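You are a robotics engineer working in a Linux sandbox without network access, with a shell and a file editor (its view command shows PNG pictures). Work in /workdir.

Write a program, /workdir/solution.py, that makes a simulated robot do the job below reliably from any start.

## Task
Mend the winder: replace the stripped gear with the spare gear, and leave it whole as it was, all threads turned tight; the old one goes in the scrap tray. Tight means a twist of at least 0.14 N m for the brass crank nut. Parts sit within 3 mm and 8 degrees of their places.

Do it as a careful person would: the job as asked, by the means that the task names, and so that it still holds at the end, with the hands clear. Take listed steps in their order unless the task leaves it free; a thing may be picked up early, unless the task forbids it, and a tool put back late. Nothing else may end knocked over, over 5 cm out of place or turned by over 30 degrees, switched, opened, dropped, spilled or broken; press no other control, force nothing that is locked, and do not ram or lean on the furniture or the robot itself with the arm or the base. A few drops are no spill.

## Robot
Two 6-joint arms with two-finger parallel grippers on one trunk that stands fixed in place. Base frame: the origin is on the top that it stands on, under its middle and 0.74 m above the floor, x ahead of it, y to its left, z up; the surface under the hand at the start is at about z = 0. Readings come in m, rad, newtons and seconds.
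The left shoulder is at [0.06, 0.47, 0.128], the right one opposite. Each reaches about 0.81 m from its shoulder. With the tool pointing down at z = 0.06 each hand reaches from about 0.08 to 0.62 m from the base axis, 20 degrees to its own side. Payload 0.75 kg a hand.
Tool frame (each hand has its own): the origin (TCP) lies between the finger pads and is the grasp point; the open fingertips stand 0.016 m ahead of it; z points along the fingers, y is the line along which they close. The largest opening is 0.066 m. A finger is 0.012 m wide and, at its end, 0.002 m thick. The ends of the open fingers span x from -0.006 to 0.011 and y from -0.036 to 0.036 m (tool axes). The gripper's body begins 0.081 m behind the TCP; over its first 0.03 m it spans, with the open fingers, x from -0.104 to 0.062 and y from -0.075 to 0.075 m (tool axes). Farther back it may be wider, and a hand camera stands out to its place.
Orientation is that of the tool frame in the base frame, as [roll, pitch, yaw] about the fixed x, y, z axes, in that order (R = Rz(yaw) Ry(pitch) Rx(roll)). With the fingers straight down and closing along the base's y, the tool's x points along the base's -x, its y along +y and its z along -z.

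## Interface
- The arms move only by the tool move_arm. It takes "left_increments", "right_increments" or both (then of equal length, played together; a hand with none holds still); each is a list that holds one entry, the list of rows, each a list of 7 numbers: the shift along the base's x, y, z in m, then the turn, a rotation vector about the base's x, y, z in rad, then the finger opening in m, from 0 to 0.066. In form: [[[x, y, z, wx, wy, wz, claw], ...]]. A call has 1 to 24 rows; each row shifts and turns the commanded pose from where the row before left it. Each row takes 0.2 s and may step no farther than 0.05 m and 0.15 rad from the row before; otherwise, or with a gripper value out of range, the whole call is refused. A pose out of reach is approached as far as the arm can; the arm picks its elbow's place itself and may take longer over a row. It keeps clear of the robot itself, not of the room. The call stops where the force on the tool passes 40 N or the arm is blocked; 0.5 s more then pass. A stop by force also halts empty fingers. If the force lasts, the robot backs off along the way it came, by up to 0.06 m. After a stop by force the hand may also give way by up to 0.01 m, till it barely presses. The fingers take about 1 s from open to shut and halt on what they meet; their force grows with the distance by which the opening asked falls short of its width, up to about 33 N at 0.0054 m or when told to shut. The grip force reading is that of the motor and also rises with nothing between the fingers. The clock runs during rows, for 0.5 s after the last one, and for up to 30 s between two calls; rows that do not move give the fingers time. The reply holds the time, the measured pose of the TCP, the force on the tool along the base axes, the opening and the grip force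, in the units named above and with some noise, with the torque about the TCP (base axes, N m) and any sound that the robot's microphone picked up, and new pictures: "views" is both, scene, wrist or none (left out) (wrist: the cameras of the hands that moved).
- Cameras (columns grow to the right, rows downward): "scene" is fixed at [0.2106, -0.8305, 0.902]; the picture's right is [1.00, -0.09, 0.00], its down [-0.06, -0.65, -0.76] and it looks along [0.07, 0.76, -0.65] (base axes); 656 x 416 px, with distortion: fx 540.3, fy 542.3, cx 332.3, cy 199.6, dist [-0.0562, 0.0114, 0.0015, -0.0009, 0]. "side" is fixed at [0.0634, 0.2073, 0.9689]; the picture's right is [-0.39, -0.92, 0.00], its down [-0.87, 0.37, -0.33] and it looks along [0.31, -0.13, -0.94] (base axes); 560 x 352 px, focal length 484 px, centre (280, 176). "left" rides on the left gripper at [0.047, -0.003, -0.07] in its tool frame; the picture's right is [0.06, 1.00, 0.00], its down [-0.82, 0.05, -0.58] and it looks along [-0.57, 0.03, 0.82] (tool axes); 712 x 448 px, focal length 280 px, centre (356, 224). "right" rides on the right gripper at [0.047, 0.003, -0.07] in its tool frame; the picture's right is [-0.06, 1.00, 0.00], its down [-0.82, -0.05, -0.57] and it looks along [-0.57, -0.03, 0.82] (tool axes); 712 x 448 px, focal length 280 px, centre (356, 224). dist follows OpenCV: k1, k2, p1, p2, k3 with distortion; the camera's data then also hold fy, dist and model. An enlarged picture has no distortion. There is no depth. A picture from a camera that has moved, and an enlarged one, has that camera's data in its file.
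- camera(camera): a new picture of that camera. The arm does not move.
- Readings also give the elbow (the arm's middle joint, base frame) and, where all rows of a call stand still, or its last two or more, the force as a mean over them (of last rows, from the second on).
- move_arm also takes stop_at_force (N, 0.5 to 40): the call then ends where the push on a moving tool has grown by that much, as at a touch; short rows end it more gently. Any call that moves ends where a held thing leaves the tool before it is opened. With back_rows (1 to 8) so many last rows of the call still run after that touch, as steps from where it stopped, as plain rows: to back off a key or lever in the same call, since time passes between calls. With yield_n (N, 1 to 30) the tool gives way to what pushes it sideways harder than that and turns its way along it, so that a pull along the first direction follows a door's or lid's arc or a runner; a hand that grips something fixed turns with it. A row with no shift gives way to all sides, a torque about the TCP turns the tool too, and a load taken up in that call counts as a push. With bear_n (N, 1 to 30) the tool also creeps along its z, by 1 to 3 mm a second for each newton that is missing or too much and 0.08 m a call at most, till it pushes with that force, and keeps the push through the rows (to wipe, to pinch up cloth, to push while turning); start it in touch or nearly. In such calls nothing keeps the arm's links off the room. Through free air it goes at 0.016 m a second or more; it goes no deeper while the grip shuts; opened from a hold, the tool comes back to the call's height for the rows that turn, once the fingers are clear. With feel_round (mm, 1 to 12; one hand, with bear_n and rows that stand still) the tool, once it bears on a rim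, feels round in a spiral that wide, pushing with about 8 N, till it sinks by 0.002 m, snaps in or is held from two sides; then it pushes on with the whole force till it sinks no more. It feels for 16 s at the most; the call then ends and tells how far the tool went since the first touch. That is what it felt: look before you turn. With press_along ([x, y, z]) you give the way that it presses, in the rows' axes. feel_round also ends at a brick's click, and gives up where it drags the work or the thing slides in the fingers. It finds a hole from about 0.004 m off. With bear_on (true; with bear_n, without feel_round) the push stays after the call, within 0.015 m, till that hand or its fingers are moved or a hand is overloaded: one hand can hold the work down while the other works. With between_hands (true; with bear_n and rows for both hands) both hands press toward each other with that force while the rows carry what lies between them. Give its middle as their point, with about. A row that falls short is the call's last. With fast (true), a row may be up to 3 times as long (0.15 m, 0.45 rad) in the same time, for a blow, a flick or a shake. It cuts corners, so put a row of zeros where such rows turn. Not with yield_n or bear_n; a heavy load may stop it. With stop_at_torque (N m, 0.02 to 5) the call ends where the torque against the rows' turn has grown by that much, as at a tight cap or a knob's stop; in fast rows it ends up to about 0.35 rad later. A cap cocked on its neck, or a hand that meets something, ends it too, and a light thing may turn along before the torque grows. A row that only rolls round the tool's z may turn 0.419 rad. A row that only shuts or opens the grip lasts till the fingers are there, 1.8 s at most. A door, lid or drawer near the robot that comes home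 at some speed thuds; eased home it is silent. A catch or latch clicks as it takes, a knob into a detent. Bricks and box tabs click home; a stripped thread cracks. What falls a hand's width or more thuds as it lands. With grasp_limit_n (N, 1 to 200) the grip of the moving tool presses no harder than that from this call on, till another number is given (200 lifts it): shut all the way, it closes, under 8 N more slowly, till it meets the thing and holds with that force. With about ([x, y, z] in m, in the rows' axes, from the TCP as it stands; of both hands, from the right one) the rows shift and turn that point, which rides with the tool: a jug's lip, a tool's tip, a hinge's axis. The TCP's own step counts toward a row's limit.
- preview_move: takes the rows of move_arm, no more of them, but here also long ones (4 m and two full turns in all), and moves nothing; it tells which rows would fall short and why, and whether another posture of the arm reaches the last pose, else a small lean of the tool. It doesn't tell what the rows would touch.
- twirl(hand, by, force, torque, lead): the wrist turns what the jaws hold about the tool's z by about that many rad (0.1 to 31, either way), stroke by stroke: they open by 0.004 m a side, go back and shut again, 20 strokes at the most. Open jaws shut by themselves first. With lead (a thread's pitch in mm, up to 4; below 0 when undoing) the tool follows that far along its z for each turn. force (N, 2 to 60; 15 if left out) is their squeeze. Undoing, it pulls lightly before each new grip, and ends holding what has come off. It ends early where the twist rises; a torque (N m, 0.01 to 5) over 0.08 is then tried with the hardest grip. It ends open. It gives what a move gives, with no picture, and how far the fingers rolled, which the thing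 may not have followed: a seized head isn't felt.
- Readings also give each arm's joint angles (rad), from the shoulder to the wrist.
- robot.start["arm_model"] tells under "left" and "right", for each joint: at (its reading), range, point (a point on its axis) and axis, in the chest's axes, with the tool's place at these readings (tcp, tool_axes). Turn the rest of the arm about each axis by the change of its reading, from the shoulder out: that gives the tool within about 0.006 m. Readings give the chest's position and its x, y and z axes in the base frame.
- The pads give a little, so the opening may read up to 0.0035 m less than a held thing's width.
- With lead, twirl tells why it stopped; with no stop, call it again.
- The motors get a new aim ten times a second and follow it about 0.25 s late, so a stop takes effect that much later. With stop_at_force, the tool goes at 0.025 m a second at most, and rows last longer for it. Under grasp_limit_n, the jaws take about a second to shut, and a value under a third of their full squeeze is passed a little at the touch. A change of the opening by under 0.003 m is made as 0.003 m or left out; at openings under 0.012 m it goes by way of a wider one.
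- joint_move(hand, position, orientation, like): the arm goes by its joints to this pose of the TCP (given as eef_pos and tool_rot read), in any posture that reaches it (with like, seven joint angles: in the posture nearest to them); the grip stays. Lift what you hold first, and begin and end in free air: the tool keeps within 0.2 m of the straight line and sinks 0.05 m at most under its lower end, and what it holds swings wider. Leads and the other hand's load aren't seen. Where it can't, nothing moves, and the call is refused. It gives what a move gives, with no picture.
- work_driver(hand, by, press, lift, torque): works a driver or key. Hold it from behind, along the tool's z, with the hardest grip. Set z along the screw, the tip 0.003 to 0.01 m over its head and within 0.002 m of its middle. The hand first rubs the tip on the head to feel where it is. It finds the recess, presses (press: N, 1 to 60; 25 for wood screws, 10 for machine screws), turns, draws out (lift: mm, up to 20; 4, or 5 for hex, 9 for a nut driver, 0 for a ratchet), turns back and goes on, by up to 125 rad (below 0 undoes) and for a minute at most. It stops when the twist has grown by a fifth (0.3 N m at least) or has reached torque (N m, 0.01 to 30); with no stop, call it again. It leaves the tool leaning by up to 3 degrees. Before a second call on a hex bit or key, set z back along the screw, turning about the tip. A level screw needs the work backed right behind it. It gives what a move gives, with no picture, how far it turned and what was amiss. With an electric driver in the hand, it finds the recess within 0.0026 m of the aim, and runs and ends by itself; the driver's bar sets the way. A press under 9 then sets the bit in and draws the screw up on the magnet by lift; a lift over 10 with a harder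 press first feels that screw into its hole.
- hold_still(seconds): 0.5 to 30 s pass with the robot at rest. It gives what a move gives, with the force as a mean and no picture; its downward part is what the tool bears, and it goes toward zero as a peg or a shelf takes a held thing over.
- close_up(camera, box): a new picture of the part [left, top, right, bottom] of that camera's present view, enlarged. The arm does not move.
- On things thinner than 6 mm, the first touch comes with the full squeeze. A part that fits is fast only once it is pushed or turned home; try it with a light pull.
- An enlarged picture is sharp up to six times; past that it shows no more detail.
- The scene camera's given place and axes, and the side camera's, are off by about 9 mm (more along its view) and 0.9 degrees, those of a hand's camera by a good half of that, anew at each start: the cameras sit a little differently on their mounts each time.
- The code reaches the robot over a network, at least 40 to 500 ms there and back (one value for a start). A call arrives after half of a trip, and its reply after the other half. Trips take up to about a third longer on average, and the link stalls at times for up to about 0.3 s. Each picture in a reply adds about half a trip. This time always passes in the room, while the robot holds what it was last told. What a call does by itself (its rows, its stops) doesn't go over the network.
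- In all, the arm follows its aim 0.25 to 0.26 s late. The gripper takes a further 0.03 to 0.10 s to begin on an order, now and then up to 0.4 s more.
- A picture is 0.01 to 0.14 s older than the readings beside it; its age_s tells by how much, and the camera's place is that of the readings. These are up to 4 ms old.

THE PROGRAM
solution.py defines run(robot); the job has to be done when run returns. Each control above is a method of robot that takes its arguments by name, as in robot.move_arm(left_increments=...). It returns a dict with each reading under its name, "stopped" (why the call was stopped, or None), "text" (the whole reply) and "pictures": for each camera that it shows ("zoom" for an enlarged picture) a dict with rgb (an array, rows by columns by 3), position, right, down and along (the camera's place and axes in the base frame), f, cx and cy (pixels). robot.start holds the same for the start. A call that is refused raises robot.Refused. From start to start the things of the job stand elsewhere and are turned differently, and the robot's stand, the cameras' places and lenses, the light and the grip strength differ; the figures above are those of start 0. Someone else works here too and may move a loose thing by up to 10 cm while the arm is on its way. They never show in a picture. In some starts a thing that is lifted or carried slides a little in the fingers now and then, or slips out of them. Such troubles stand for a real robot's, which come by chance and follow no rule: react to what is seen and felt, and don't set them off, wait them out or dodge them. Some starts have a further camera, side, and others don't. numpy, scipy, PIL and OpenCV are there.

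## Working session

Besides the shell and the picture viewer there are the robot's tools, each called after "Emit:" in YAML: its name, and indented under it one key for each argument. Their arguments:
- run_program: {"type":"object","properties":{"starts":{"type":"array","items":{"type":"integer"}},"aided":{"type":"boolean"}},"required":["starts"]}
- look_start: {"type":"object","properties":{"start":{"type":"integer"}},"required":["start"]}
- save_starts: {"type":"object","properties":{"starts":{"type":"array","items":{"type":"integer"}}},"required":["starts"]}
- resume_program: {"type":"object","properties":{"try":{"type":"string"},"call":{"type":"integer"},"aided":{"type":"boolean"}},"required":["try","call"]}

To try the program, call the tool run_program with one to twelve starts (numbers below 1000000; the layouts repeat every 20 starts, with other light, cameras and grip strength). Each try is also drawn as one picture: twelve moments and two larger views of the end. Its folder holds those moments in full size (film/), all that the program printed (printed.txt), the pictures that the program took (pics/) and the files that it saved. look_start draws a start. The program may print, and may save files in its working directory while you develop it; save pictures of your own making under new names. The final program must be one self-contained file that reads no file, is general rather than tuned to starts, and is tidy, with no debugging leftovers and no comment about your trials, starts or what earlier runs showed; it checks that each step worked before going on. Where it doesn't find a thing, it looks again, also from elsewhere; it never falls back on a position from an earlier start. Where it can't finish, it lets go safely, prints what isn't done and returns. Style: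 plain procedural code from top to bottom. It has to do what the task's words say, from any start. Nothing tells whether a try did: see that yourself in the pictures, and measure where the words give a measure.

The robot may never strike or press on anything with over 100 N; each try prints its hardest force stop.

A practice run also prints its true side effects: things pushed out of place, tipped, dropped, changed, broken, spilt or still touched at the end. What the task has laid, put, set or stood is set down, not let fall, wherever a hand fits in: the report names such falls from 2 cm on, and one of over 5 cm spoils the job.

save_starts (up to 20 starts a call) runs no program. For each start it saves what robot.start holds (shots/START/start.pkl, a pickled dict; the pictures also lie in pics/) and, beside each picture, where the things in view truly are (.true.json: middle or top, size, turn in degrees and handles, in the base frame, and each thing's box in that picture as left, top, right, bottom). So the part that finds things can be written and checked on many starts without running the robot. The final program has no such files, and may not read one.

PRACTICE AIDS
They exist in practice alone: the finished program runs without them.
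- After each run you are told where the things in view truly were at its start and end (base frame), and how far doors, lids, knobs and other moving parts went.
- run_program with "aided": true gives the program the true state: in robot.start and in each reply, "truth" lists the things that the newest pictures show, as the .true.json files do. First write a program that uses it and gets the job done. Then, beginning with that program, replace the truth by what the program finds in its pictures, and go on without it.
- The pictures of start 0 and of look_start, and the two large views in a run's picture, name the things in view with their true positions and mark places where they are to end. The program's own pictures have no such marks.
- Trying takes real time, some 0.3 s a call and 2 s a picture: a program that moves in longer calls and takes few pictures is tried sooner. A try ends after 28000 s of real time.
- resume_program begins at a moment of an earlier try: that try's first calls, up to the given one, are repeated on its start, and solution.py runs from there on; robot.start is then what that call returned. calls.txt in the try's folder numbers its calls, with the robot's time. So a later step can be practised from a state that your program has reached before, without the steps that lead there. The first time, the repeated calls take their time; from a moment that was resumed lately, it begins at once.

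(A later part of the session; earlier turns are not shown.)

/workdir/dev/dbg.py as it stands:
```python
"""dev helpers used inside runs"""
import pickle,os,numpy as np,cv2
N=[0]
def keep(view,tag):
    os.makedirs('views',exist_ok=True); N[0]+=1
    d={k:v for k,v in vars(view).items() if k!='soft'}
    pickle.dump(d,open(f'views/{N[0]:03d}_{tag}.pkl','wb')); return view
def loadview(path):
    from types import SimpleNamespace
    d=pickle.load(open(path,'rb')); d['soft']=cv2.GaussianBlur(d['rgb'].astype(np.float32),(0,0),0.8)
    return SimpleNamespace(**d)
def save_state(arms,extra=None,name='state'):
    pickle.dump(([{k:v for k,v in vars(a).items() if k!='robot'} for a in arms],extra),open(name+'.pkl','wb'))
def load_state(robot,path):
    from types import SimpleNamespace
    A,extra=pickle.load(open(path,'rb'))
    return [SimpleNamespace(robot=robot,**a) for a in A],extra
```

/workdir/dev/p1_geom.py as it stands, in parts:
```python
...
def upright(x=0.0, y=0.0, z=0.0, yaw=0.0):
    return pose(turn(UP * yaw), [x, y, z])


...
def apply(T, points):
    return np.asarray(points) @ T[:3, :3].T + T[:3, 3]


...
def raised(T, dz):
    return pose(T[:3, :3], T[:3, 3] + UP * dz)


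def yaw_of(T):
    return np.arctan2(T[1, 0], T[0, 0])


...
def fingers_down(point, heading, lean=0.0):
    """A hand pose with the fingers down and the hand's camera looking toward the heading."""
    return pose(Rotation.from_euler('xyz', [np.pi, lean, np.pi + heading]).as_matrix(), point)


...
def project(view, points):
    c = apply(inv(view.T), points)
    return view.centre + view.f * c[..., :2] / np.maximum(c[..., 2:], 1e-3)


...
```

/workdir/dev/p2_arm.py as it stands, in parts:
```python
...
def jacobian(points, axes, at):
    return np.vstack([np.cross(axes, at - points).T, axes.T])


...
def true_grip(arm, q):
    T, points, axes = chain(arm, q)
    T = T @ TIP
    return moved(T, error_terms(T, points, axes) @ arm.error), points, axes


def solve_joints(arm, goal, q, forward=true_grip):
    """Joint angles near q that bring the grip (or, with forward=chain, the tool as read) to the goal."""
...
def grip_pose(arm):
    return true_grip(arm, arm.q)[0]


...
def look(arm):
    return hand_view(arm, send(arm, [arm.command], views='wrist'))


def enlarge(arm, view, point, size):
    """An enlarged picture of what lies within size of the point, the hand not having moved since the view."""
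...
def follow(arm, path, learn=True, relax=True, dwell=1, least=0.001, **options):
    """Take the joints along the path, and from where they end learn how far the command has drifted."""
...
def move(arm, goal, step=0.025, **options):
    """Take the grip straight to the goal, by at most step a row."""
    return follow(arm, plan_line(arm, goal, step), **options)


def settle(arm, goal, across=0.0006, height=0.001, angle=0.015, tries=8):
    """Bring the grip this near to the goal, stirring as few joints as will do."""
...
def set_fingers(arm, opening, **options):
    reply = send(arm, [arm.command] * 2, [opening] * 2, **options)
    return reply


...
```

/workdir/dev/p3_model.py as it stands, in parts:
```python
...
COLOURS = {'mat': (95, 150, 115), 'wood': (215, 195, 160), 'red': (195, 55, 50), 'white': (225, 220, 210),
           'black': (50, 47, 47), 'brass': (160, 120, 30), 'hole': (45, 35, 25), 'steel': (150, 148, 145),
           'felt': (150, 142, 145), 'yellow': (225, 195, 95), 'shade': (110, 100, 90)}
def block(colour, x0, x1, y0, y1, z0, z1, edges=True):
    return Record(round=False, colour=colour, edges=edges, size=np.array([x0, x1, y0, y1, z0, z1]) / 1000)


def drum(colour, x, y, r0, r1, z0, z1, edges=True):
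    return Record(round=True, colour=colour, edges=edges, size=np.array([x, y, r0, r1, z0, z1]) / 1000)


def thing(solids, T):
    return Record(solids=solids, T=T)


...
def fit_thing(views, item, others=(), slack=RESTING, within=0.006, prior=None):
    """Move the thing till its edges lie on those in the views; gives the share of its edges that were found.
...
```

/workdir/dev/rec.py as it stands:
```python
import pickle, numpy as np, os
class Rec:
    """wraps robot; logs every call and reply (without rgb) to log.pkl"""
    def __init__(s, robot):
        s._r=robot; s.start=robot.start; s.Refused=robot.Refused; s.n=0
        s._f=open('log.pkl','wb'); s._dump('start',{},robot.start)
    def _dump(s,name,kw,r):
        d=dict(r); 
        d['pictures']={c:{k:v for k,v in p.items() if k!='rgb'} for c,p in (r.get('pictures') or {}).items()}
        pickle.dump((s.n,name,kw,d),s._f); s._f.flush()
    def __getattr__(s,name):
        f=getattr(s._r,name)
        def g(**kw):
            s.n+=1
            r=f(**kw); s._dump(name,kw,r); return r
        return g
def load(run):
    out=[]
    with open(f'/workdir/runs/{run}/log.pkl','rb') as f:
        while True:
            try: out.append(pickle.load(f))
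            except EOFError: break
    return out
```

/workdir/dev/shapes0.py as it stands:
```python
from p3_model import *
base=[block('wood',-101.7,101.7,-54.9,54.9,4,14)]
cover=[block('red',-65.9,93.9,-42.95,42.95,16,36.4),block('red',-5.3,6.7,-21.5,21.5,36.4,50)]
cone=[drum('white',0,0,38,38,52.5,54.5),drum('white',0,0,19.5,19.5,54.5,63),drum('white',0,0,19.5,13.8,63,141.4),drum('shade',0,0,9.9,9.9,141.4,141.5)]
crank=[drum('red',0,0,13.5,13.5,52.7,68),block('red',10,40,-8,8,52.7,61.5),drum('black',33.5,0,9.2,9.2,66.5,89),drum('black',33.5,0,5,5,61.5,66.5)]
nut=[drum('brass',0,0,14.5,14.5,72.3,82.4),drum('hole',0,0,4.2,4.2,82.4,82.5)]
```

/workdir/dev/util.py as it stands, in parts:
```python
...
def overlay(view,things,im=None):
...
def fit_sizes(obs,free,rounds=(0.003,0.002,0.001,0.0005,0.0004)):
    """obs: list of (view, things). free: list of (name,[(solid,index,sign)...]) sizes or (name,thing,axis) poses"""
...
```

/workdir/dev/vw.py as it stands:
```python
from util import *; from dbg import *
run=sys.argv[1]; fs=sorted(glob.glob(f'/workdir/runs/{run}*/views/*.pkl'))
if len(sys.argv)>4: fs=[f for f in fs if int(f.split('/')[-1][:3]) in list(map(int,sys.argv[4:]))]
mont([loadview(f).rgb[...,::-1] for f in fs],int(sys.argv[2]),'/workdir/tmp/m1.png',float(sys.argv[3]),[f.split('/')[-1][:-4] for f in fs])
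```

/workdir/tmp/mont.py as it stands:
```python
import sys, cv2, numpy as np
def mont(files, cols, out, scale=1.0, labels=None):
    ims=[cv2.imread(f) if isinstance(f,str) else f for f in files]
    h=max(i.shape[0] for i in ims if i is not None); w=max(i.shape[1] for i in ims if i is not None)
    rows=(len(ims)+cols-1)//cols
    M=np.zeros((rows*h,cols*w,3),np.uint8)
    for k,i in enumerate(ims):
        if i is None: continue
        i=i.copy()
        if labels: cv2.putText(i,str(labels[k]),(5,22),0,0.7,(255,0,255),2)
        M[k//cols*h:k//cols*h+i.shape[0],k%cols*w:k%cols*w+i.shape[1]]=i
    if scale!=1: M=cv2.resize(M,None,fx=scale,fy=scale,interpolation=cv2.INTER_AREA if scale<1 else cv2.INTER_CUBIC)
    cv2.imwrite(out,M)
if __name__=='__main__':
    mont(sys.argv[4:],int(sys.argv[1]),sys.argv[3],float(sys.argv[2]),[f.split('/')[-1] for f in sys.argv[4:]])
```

Emit:
resume_program:
  try: "017_start14"
  call: 147

```text
start 14: the program ran to its end; ended at 581 s after 159 calls; force stops 0; side effects: none; picture: runs/018_start14/film.png
truly, at the start (base frame, m): wool winder base middle [0.24, 0.133, 0.05], turned -90.0 degrees; large black gear middle [0.24, 0.083, 0.042], turned -90.0 degrees; spare gear middle [0.208, -0.076, 0.013], turned -61.0 degrees; red gear cover middle [0.24, 0.119, 0.033], turned -90.0 degrees; white winding cone middle [0.24, 0.177, 0.097], turned -90.0 degrees; red crank middle [0.24, 0.067, 0.071], turned -90.0 degrees; brass crank nut middle [0.24, 0.083, 0.076], turned -90.0 degrees; winder scrap top [0.415, -0.106, 0.004], turned -105.0 degrees; yellow t-shirt middle [0.3, -0.43, 0.04], its own corners (two of the hem, then the upper outer ends) [[0.287, -0.46, 0.012], [0.296, -0.402, 0.007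], [0.271, -0.344, 0.006], [0.354, -0.48, 0.006]], the middle of its top edge [0.304, -0.387, 0.051], 17% lying open; cream sewing basket middle [0.402, -0.422, 0.028], turned -90.0 degrees; pink t-shirt middle [0.503, -0.425, 0.037], its own corners (two of the hem, then the upper outer ends) [[0.459, -0.426, 0.006], [0.504, -0.439, 0.006], [0.553, -0.503, 0.006], [0.495, -0.322, 0.009]], the middle of its top edge [0.553, -0.396, 0.007], 20% lying open; blue tray middle [0.314, 0.448, 0.007], turned -95.0 degrees; wool winder leaflet middle [0.607, 0.155, 0.133], turned -90.0 degrees
truly, at the end (base frame, m): wool winder base middle [0.241, 0.129, 0.05], turned -89.0 degrees; large black gear middle [0.242, 0.079, 0.042], turned -89.0 degrees; spindle pinion middle [0.241, 0.172, 0.041], turned -89.0 degrees; spare gear middle [0.208, -0.076, 0.013], turned -61.0 degrees; red gear cover middle [0.382, 0.098, 0.017], turned -90.0 degrees; white winding cone middle [0.38, 0.243, 0.045], turned -90.0 degrees; red crank middle [0.129, 0.119, 0.019], turned -90.0 degrees; brass crank nut middle [0.129, 0.201, 0.007], turned 17.0 degrees; stripped gear middle [0.241, 0.136, 0.024], turned -89.0 degrees; winder scrap top [0.415, -0.106, 0.004], turned -105.0 degrees; yellow spares tray middle [0.208, -0.076, 0.007], turned -61.0 degrees; yellow corner tile middle [0.01, 0.11, 0.012], turned -91.0 degrees; yellow t-shirt middle [0.3, -0.43, 0.04], its own corners (two of the hem, then the upper outer ends) [[0.287, -0.46, 0.012], [0.296, -0.402, 0.007], [0.271, -0.344, 0.006], [0.354, -0.48, 0.006]], the middle of its top edge [0.304, -0.387, 0.051], 17% lying open; scrap tray middle [0.415, -0.106, 0.013], turned -105.0 degrees; red point tile middle [0.01, 0.31, 0.012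], turned 131.0 degrees; cream sewing basket middle [0.402, -0.422, 0.028], turned -90.0 degrees
```

```bash
cat /workdir/runs/018_start14/out.txt; cd /workdir/dev; ls ../runs/018_start14/views ../runs/018_start14/*.pkl | tr '\n' ' '; tail -n 1 ../runs/018_start14/calls.txt
```

```text
10 nut w 0.0283 [50.7  0.2 81.4]
12    [49.3 -0.8 87.1] None None
13    [52.1  0.6 98. ] None None
14    [ 50.5  -0.3 118.9] None None
21 nut put [ 0.1 -1.4  2.6 -8.9 -1.1 -2.9] None None
53 crank w 0.0258 [52.9  0.4 60.3]
55    [53.1 -0.1 63.4] None None
56    [50.  -0.6 78.7] None None
57    [ 51.5   2.2 105.1] None None
64 crank put [-0.2 -0.2  1.3 -7.7 -0.8  4.6] None None
81 cone w 0.0298 [-42.3   0.  115.4]
83    [-43.4  -0.2 122.6] None None
84    [-43.   -0.5 135. ] None None
85    [-42.3   0.5 158.6] None None
92 cone put [ 1.3 -1.3  0.2 -5.  -3.7  3.6] None None
126 cover w 0.0111 [ 0.5  2.4 39.3]
128    [ 0.6  2.2 44.9] None None
129    [ 0.5  2.2 57.8] None None
130    [  0.7   1.1 122.6] None None
137 cover put [ 0.9 -1.2  0.  -4.3 -4.4  2.1] None None
../runs/018_start14/log.pkl ../runs/018_start14/s143.pkl ../runs/018_start14/s159.pkl ../runs/018_start14/s27.pkl ../runs/018_start14/s70.pkl ../runs/018_start14/s98.pkl  ../runs/018_start14/views: 001_nut0.pkl 002_nut1.pkl 003_nut2.pkl 004_nut2z.pkl 005_nut3.pkl 006_nut4.pkl 007_nut5.pkl 008_nut5z.pkl 009_a.pkl 010_az.pkl 011_a.pkl 012_az.pkl 013_a.pkl 014_az.pkl 015_crank0.pkl 016_crank1.pkl 017_crank2.pkl 018_crank2z.pkl 019_crank3.pkl 020_crank4.pkl 021_crank5.pkl 022_crank5z.pkl 023_cone0.pkl 024_cone1.pkl 025_cone2.pkl 026_cone2z.pkl 027_cone3.pkl 028_cone4.pkl 029_cone5.pkl 030_cone5z.pkl 031_b.pkl 032_bz.pkl 033_bz.pkl 034_b.pkl 035_bz.pkl 036_bz.pkl 037_b.pkl 038_bz.pkl 039_bz.pkl 040_cover0.pkl 041_cover1.pkl 042_cover2.pkl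 043_cover2z.pkl 044_cover3.pkl 045_cover4.pkl 046_cover5.pkl 047_cover5z.pkl 048_c.pkl 049_cz.pkl 050_cz.pkl 051_cz.pkl 052_c.pkl 053_cz.pkl 054_cz.pkl 055_cz.pkl 056_c.pkl 057_cz.pkl 058_cz.pkl 059_cz.pkl 306 581.2 s close_up
```

```bash
cd /workdir/dev; python3 vw.py 018 3 0.7 48 49 50 51 52 53 54 55 58
```

```text
(no output)
```

View /workdir/tmp/m1.png

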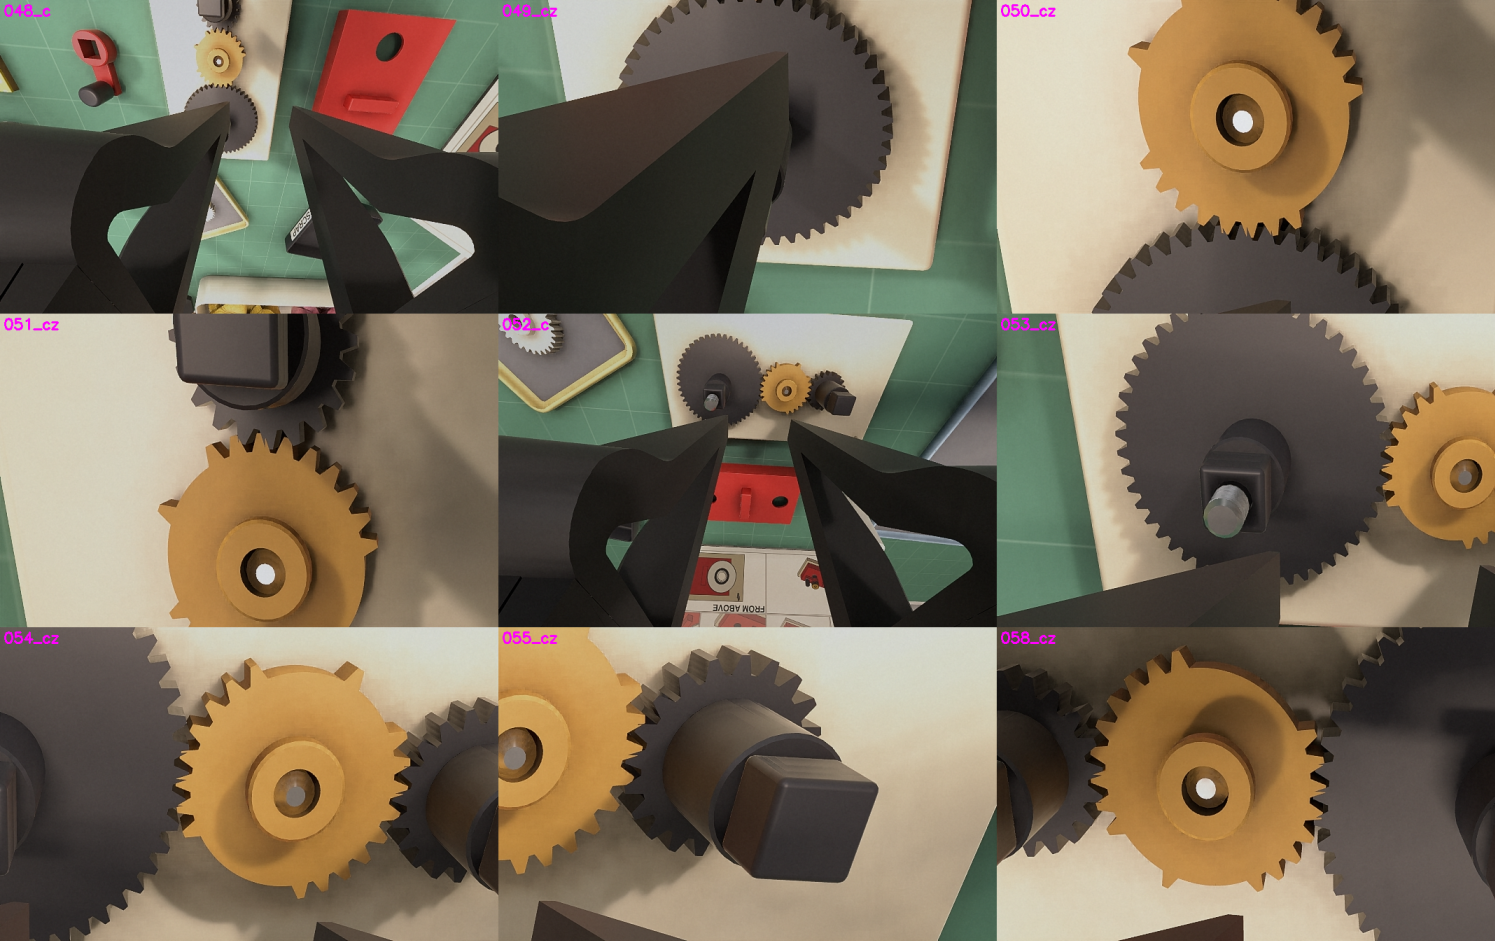

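```bash
cd /workdir/dev; python3 vw.py 018 3 0.7 4 8 10 12 14 17 18 22 25; cp ../tmp/m1.png ../tmp/m2.png;  python3 vw.py 018 3 0.7 26 30 35 36 41 42 43 46 47
```

```text
(no output)
```

View /workdir/tmp/m2.png

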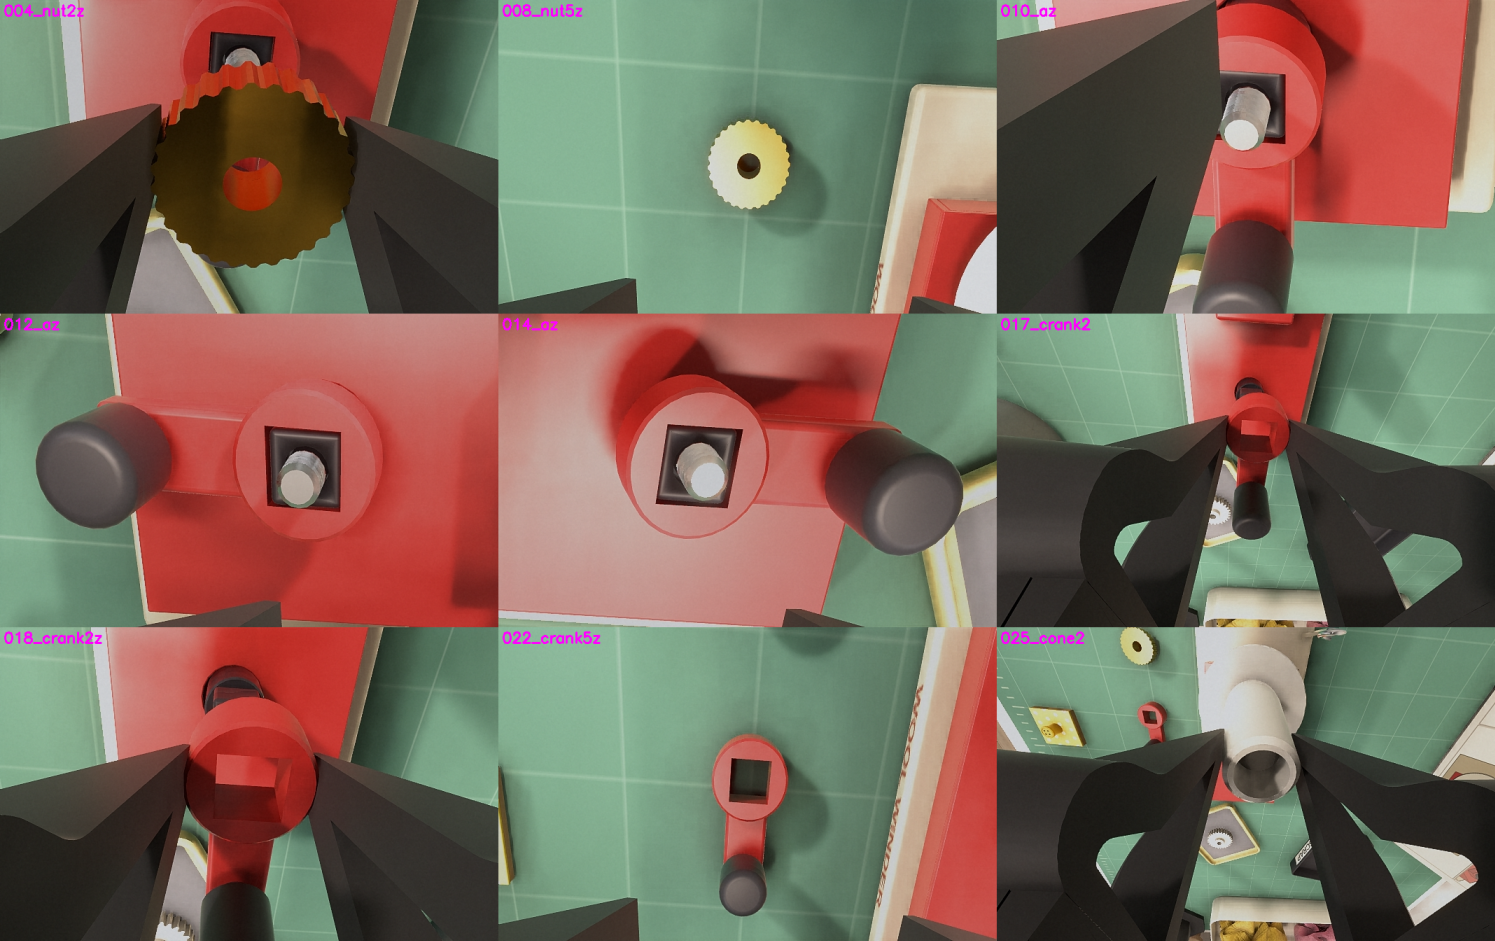

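View /workdir/tmp/m1.png

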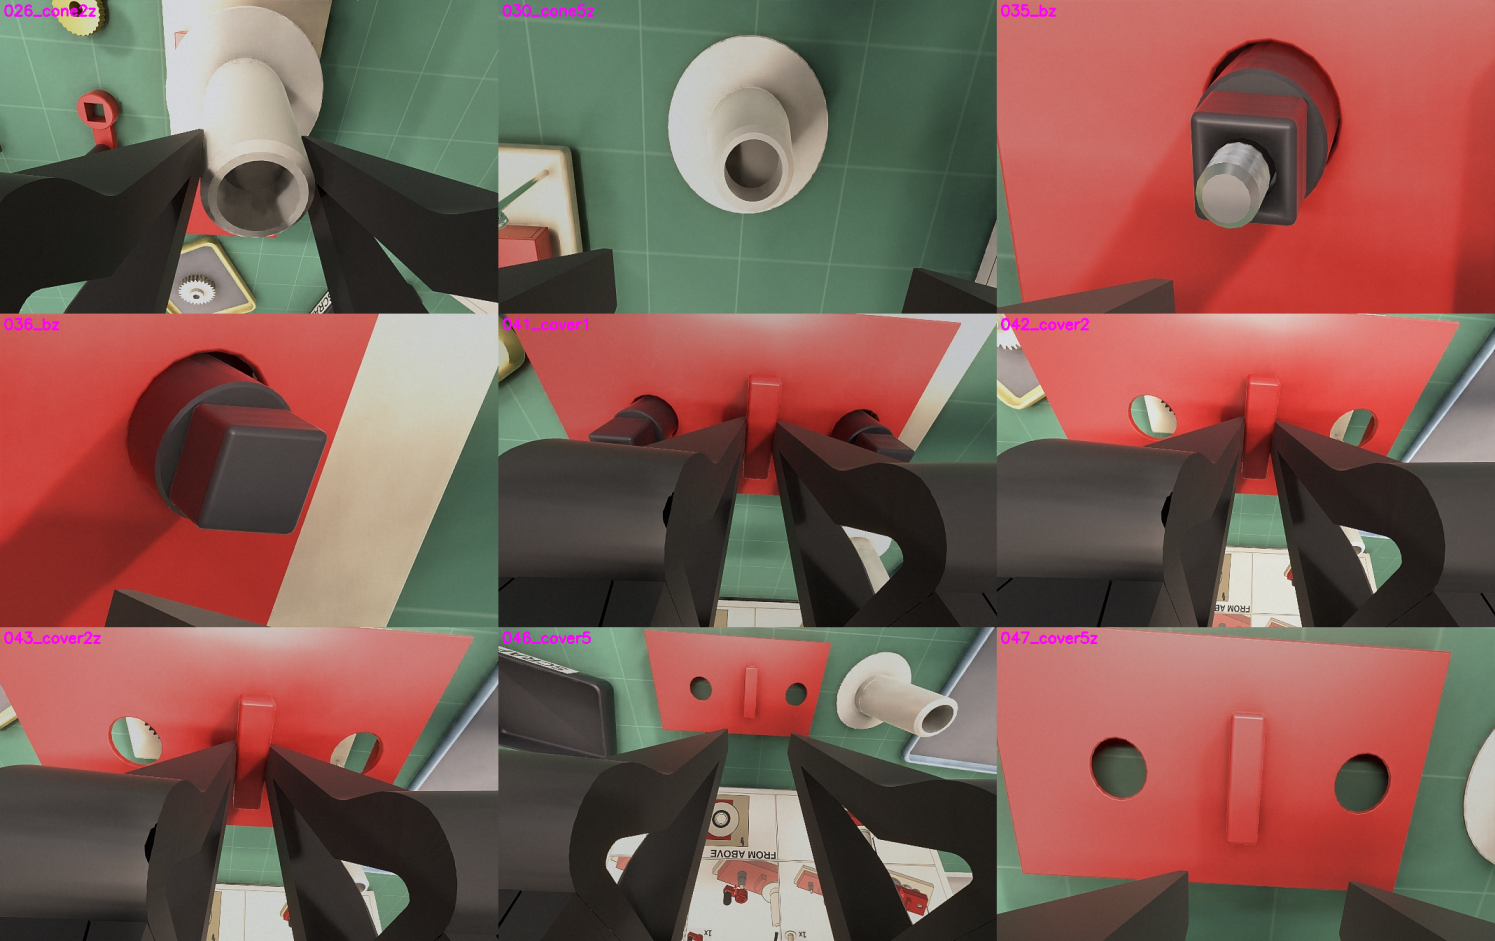

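```bash
cd /workdir/dev; cat >> util.py <<'E'
def rectify(view,T,z,x0,x1,y0,y1,px=12,grid=5):
    """view laid on the plane z (mm) of frame T; x right, y up"""
    from p1_geom import project,apply
    xs=np.arange(x0,x1,1/px); ys=np.arange(y1,y0,-1/px); X,Y=np.meshgrid(xs,ys)
    u=project(view,apply(T,np.stack([X,Y,0*X+z],-1)/1000)).astype(np.float32)
    im=cv2.remap(view.rgb[...,::-1].copy(),u[...,0],u[...,1],cv2.INTER_LINEAR)
    im=(255*(im/255.)**0.7).astype(np.uint8)
    if grid:
      for x in range(int(np.ceil(x0/grid))*grid,int(x1)+1,grid):
        for y in range(int(np.ceil(y0/grid))*grid,int(y1)+1,grid):
            cv2.circle(im,(int((x-x0)*px),int((y1-y)*px)),1,(255,255,0),-1)
        if x%10==0: cv2.putText(im,str(x),(int((x-x0)*px)-8,12),0,0.4,(255,0,255))
    return im
def V(run,n):
    from dbg import loadview
    return loadview(glob.glob(f'/workdir/runs/{run}*/views/{n:03d}_*.pkl')[0])
E
cat > an14.py <<'E'
from shapes0 import *
from util import *; from dbg import *
arms,W=load_state(None,'/workdir/runs/018_start14/s159.pkl')
vs={n:V('018',n) for n in range(48,60)}
B=thing(base,W); G=thing([drum('black',50,0,36,36,16,26),drum('black',50,0,10,10,26,80),drum('black',-44,0,16,16,16,66)],W)
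print(fit_thing([vs[48],vs[52],vs[56]],B,[G]),gap(B.T,W)*1e3); W=B.T; pickle.dump(W,open('W18.pkl','wb'))
b=base[0]
fit_sizes([(v,[B]) for v in (vs[48],vs[52],vs[56],vs[49],vs[53],vs[57])],[('x',[(b,0,-1),(b,1,1)]),('y',[(b,2,-1),(b,3,1)]),('z0',[(b,4,1)]),('z1',[(b,5,1)])])
ims=[rectify(vs[n],W,26,-62,22,-25,25,8) for n in (50,54,58)]+[rectify(vs[n],W,26,10,94,-25,25,8) for n in (53,57)]+[rectify(vs[55],W,26,-62,22,-25,25,8)]
mont(ims,2,'/workdir/tmp/m1.png',1.0)
E
python3 an14.py
```

```text
0.9967532467532467 [ 0.11  0.09  0.    0.    0.   -0.81]
x=-102.17(0.05)  y=-55.13(0.03)  z0=4.00(2.00)  z1=13.36(0.08)
```

View /workdir/tmp/m1.png

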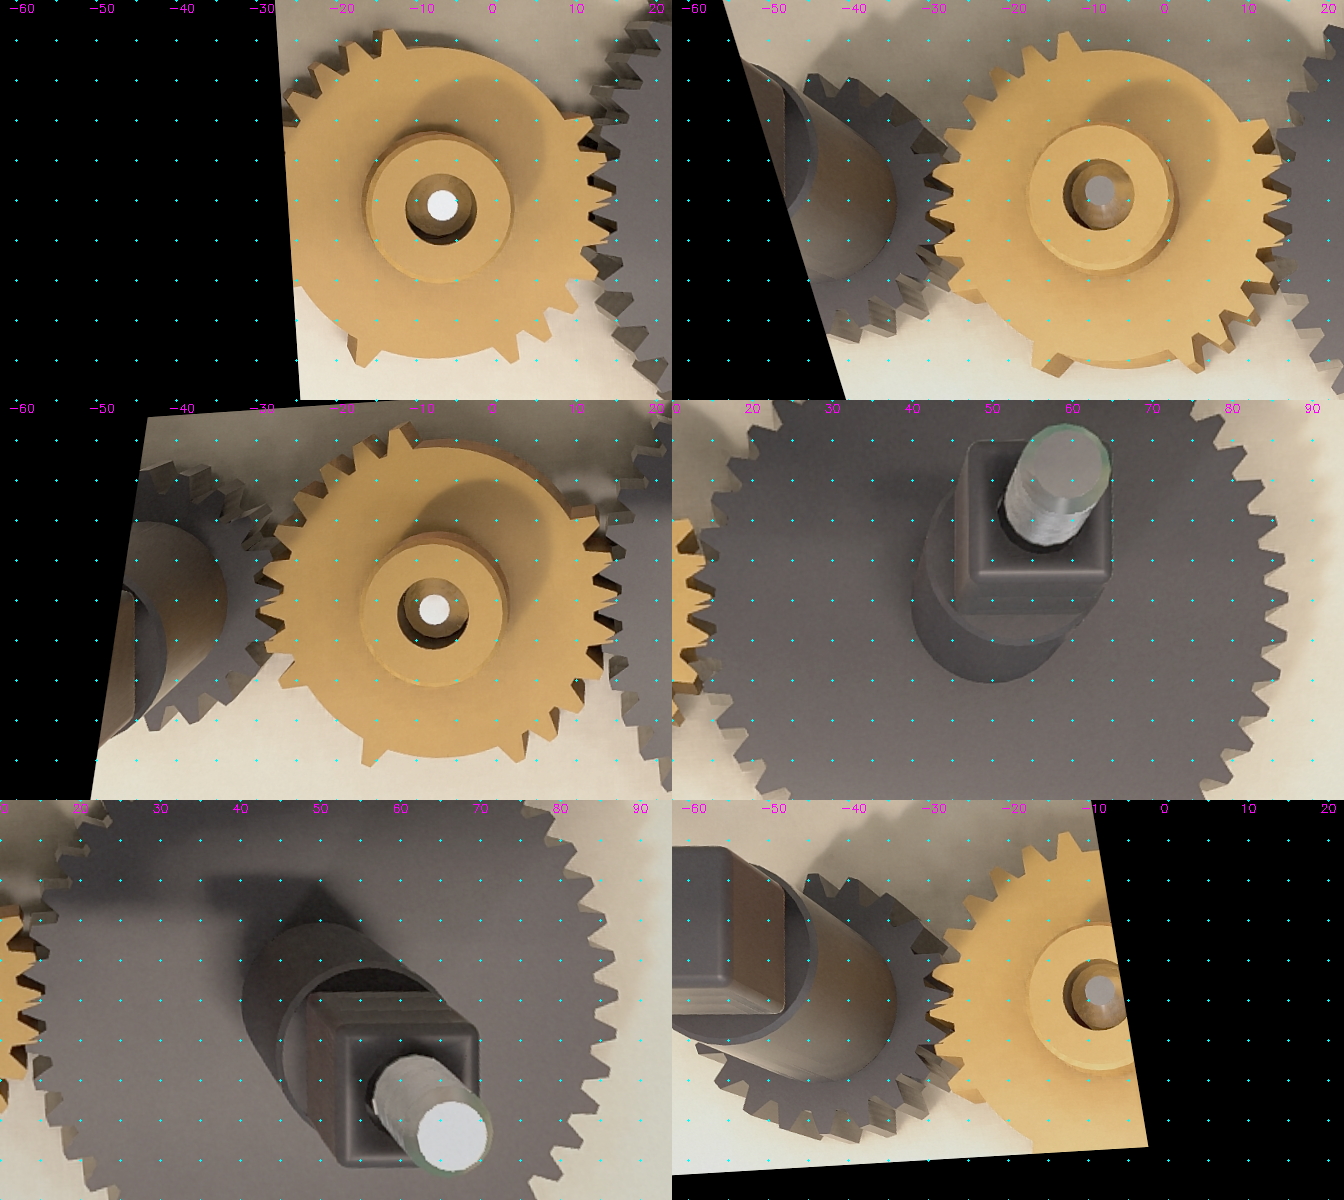

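```bash
cd /workdir/dev; cat > an15.py <<'E'
from shapes0 import *
from util import *; from dbg import *
COLOURS.update(amber=(220,165,85),gear=(75,68,72))
W=pickle.load(open('W18.pkl','rb'))
base=[block('wood',-102.1,102.1,-55.1,55.1,4,13.4)]
def S(s,*i): return [(s,k,1) for k in i]
def SQ(s): return [(s,0,-1),(s,1,1),(s,2,-1),(s,3,1)]
def shank(top): return [drum('black',0,0,9.5,9.5,26,52),block('black',-6,6,-6,6,52,top)]
big=shank(67); pin=[drum('steel',0,0,4,4,67,78),drum('steel',0,0,4,3,78,79.5)]; small=shank(66)
cv=[block('red',-65.9,93.9,-42.95,42.95,16,36.4),block('red',-5.3,6.7,-21.5,21.5,36.4,50),drum('black',50,0,10.3,10.3,36.4,36.45),drum('black',-44,0,10.3,10.3,36.4,36.45)]
B=thing(base,W); C=thing(cv,W); A=thing(big+pin,W@upright(0.05)); D=thing(small,W@upright(-0.044))
vs=[V('018',n) for n in range(31,40)]
print(fit_thing(vs[::3],B,[C,A,D]),gap(B.T,W)*1e3); W=B.T
print(fit_thing(vs[::3],C,[B,A,D]),(inv(W)@C.T)[:3,3]*1e3,np.degrees(yaw_of(inv(W)@C.T)))
zs=[v for i,v in enumerate(vs) if i%3]
fit_sizes([(v,[A,D,C]) for v in zs],[('ax',A,0),('ay',A,1),('aw',A,5),('dx',D,0),('dy',D,1),('dw',D,5),('R',S(big[0],2,3)+S(small[0],2,3)),('sh',S(big[0],5)+S(big[1],4)),('sh2',S(small[0],5)+S(small[1],4)),('sq',SQ(big[1])),('sq2',SQ(small[1])),('top',S(big[1],5)+S(pin[0],4)),('top2',S(small[1],5)),('pr',S(pin[0],2,3)+S(pin[1],2)),('pz',S(pin[0],5)+S(pin[1],4)),('hole',S(cv[2],2,3)+S(cv[3],2,3))])
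for t in (A,D): print((inv(W)@t.T)[:3,3]*1e3,np.degrees(yaw_of(inv(W)@t.T)))
mont([overlay(v,[A,D,C]) for v in zs],3,'/workdir/tmp/m1.png',0.7)
# parked cover
cv2_=[block('red',-65.9,93.9,-42.95,42.95,16,36.4),block('red',-5.3,6.7,-21.5,21.5,36.4,50),drum('hole',50,0,10.3,10.3,36.4,36.45),drum('hole',-44,0,10.3,10.3,36.4,36.45)]
C=thing(cv2_,upright(0.383,0.110,-0.016,-np.pi/2)); vs=[V('018',n) for n in (45,46,47,48,52)]
print(fit_thing(vs,C,within=0.008),C.T[:3,3])
fit_sizes([(v,[C]) for v in vs],[('ax',C,0),('ay',C,1),('aw',C,5),('x0',S(cv2_[0],0)),('x1',S(cv2_[0],1)),('y',[(cv2_[0],2,-1),(cv2_[0],3,1)]),('top',S(cv2_[0],5)+S(cv2_[2],4,5)+S(cv2_[3],4,5)),('h2',S(cv2_[3],0)),('hr',S(cv2_[2],2,3)),('hr2',S(cv2_[3],2,3))])
E
python3 an15.py
```

```text
0.995049504950495 [-0.15  0.09  0.    0.    0.   -2.13]
0.8632601558253388 [-0.19 -0.63  0.  ] 0.17717806139046954
R=9.96(0.02)  sh=50.48(0.35)  sh2=51.44(0.27)  sq=-6.35(0.02)  sq2=-6.71(0.01)  top=68.69(0.10)  top2=64.96(0.06)  pr=4.01(0.01)  pz=78.87(0.08)  hole=10.88(0.01)
[50.02  0.16 -0.  ] 0.966943090258203
[-43.62   0.07  -0.  ] 0.032699016129273784
0.9360865290068829 [ 0.38  0.11 -0.02]
x0=-65.74(0.09)  x1=94.41(0.08)  y=-43.06(0.03)  top=36.37(0.12)  h2=-43.43(0.10)  hr=10.41(0.04)  hr2=10.50(0.04)
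```

View /workdir/tmp/m1.png

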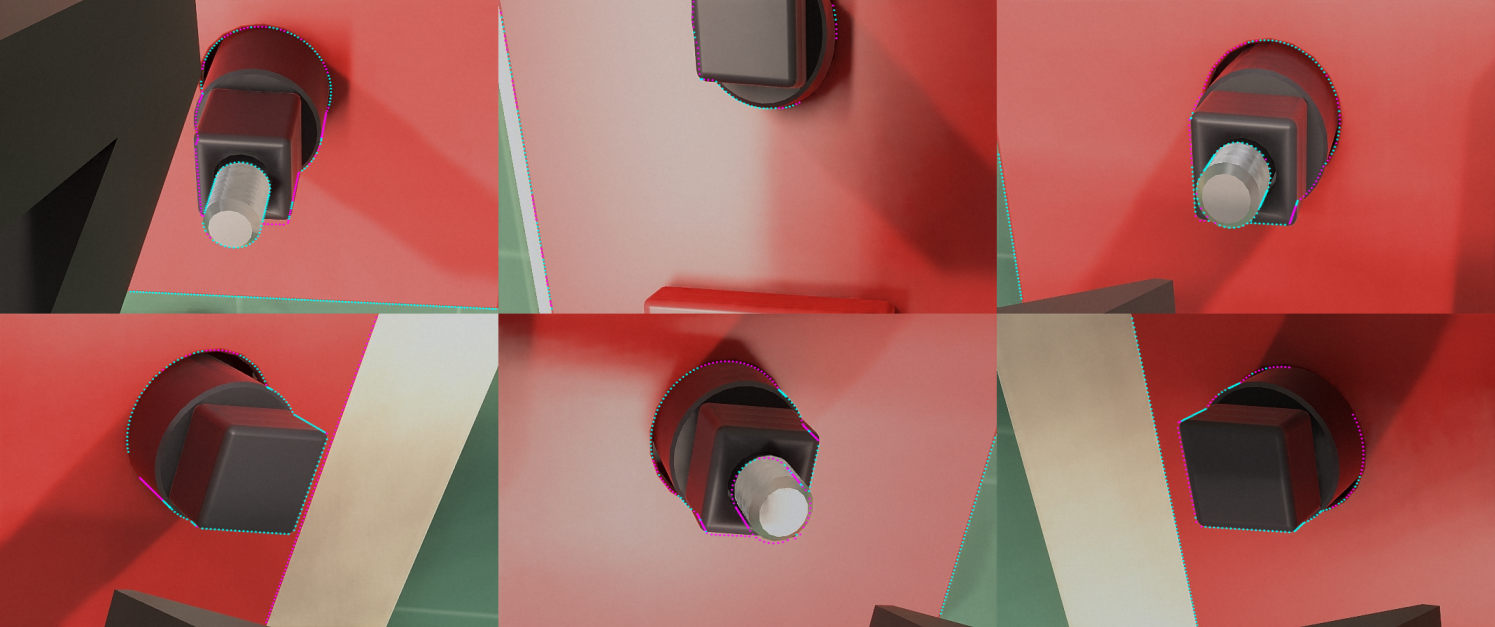

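```bash
cd /workdir
cat > dev/xp.py <<'E'
"""exploration helpers"""
from shapes0 import *
from rec import Rec
from dbg import *
np.set_printoptions(precision=1,suppress=True,linewidth=200)
base=[block('wood',-102.1,102.1,-55.1,55.1,4,13.4)]
def arc(arm,q,dz):
    T,points,axes=true_grip(arm,q)
    return q+np.eye(6)[1]*dz/jacobian(points,axes,T[:3,3])[2,1]
def hover(arm,goal,h):
    return true_grip(arm,arc(arm,solve_joints(arm,goal,arm.q),h))[0]
def dip(arm,depth):
    return follow(arm,np.linspace(arm.q,arc(arm,arm.q,-depth),4),learn=False,least=1e-5)
E
cat > solution.py <<'E'
import sys; sys.path.insert(0,'/workdir/dev')
from xp import *
def run(robot):
    robot=Rec(robot); F=open('out.txt','w')
    def P(*a): print(robot.n,*a,file=F,flush=True)
    arms,W=load_state(robot,'/workdir/runs/018_start14/s159.pkl'); L,R=arms
    W=pickle.load(open('/workdir/dev/W18.pkl','rb'))
    def G(p,hd,lean=0): return fingers_down(apply(W,p),yaw_of(W)+hd,lean)
    def rel(): return (inv(W)@grip_pose(L))[:3,3]*1000
    def snap(tag,*zs):
        v=keep(look(L),tag)
        for p,s in zs: keep(enlarge(L,v,p,s),tag+'z')
        return v
    gears=lambda:thing([drum('black',50,0,37,37,16,26),drum('black',50,0,10,10,26,80),drum('black',-44,0,16,16,16,66)],W)
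    def refit(v):
        nonlocal W
        B=thing(base,W); s=fit_thing([v],B,[gears()]); P('  base',round(s,2),gap(B.T,W)[[0,1,5]]*1e3); W=B.T
    H=np.pi/2
    def g(z,dx=0,dy=0,a=0): return G([-0.0075+dx,0.0025+dy,z],H+a)
    move(L,g(0.10),0.04); set_fingers(L,0.028); move(L,g(0.04)); settle(L,g(0.04),0.0008,0.002); move(L,g(0.027),0.005); settle(L,g(0.027))
    set_fingers(L,0); P('w',L.opening,rel()); z0=rel()[2]/1000; off=rel()/1000-[-0.0075,0.0025,0]; refit(snap('i1',(apply(W,[-0.0075,0,0.026]),0.028)))
    move(L,g(z0+0.022),0.004); snap('i2',(grip_pose(L)[:3,3],0.028)); save_state(arms,(W,z0,off),f's{robot.n}')
    for p,hd in (([-0.0075,0.06,0.07],H),([0.0,0.035,0.11],H-0.7)):
        move(L,G(p,hd),0.02); snap('pin',(apply(W,[-0.0075,0,0.024]),0.015))
    for dx,dy,a in ((0,0,0),(0,0,0.112),(0.0012,0,0),(0,0.0025,0),(0,-0.0035,0.056)):
        e=g(z0+0.016,dx+off[0],dy+off[1],a); h=hover(L,e,0.003); move(L,raised(h,0.003)); ok=settle(L,h,0.0005); P('try',dx,dy,a,ok,rel())
        dip(L,0.009); P('   dip',rel())
        r=move(L,g(z0-0.003,dx+off[0],dy+off[1],a),0.003,learn=False); P('   down',rel(),r['stopped'],r.get('sound'))
        refit(snap('in',(apply(W,[-0.0075,0,0.026]),0.028)))
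        move(L,raised(grip_pose(L),0.024),0.004)
E
```

```text
(no output)
```

Emit:
resume_program:
  try: "018_start14"
  call: 306

```text
start 14: the program ran to its end; ended at 679 s after 65 calls; force stops 0; side effects: winder worn is still touched; picture: runs/019_start14/film.png
truly, at the start (base frame, m): wool winder base middle [0.24, 0.133, 0.05], turned -90.0 degrees; large black gear middle [0.24, 0.083, 0.042], turned -90.0 degrees; spare gear middle [0.208, -0.076, 0.013], turned -61.0 degrees; red gear cover middle [0.24, 0.119, 0.033], turned -90.0 degrees; white winding cone middle [0.24, 0.177, 0.097], turned -90.0 degrees; red crank middle [0.24, 0.067, 0.071], turned -90.0 degrees; brass crank nut middle [0.24, 0.083, 0.076], turned -90.0 degrees; winder scrap top [0.415, -0.106, 0.004], turned -105.0 degrees; yellow t-shirt middle [0.3, -0.43, 0.04], its own corners (two of the hem, then the upper outer ends) [[0.287, -0.46, 0.012], [0.296, -0.402, 0.007], [0.271, -0.344, 0.006], [0.354, -0.48, 0.006]], the middle of its top edge [0.304, -0.387, 0.051], 17% lying open; cream sewing basket middle [0.402, -0.422, 0.028], turned -90.0 degrees; pink t-shirt middle [0.503, -0.425, 0.037], its own corners (two of the hem, then the upper outer ends) [[0.459, -0.426, 0.006], [0.504, -0.439, 0.006], [0.553, -0.503, 0.006], [0.495, -0.322, 0.009]], the middle of its top edge [0.553, -0.396, 0.007], 20% lying open; blue tray middle [0.314, 0.448, 0.007], turned -95.0 degrees; wool winder leaflet middle [0.607, 0.155, 0.133], turned -90.0 degrees
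truly, at the end (base frame, m): wool winder base middle [0.241, 0.129, 0.05], turned -89.0 degrees; large black gear middle [0.242, 0.079, 0.042], turned -89.0 degrees; spindle pinion middle [0.241, 0.173, 0.041], turned -89.0 degrees; spare gear middle [0.208, -0.076, 0.013], turned -61.0 degrees; red gear cover middle [0.382, 0.098, 0.017], turned -90.0 degrees; white winding cone middle [0.38, 0.243, 0.045], turned -90.0 degrees; red crank middle [0.129, 0.119, 0.019], turned -90.0 degrees; brass crank nut middle [0.129, 0.201, 0.007], turned 17.0 degrees; stripped gear middle [0.241, 0.136, 0.046], turned -86.0 degrees; winder scrap top [0.415, -0.106, 0.004], turned -105.0 degrees; yellow spares tray middle [0.208, -0.076, 0.007], turned -61.0 degrees; yellow corner tile middle [0.01, 0.11, 0.012], turned -91.0 degrees; yellow t-shirt middle [0.3, -0.43, 0.04], its own corners (two of the hem, then the upper outer ends) [[0.287, -0.46, 0.012], [0.296, -0.402, 0.007], [0.271, -0.344, 0.006], [0.354, -0.48, 0.006]], the middle of its top edge [0.304, -0.387, 0.051], 17% lying open; scrap tray middle [0.415, -0.106, 0.013], turned -105.0 degrees; blue tray middle [0.314, 0.448, 0.007], turned -95.0 degrees; cream sewing basket middle [0.402, -0.422, 0.028], turned -90.0 degrees
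```

```bash
cat /workdir/runs/019_start14/out.txt; cd /workdir/dev; python3 vw.py 019 3 0.7 2 4 6 8 10 12 14 16 18
```

```text
10 w 0.0168 [-7.4  2.7 26.4]
12   base 0.77 [  0.2  -0.1 -19.9]
24 try 0 0 0 True [-6.8  2.7 44.8]
25    dip [-7.6  2.2 35.9]
26    down [-7.3  2.7 26.4] None None
28   base 0.73 [ 0.2  0.1 -2.1]
35 try 0 0 0.112 True [-6.7  2.6 45.7]
36    dip [-8.2  2.1 39.5]
37    down [-7.2  2.7 26.5] None None
39   base 0.63 [-0.1 -0.2 -5.8]
43 try 0.0012 0 0 True [-5.5  2.9 45.8]
44    dip [-7.6  2.1 37.2]
45    down [-7.   2.6 26.2] None None
47   base 0.62 [ 0.1 -0.3 -2.6]
52 try 0 0.0025 0 True [-6.5  5.3 46.1]
53    dip [-7.4  4.2 40.8]
54    down [-7.9  3.  26.1] None None
56   base 0.6 [-0.   0.1 -6.2]
60 try 0 -0.0035 0.056 True [-6.8 -0.4 44.7]
61    dip [-7.9  0.4 40.8]
62    down [-8.1  2.3 26.3] None None
64   base 0.59 [ 0.1 -0.   1. ]
```

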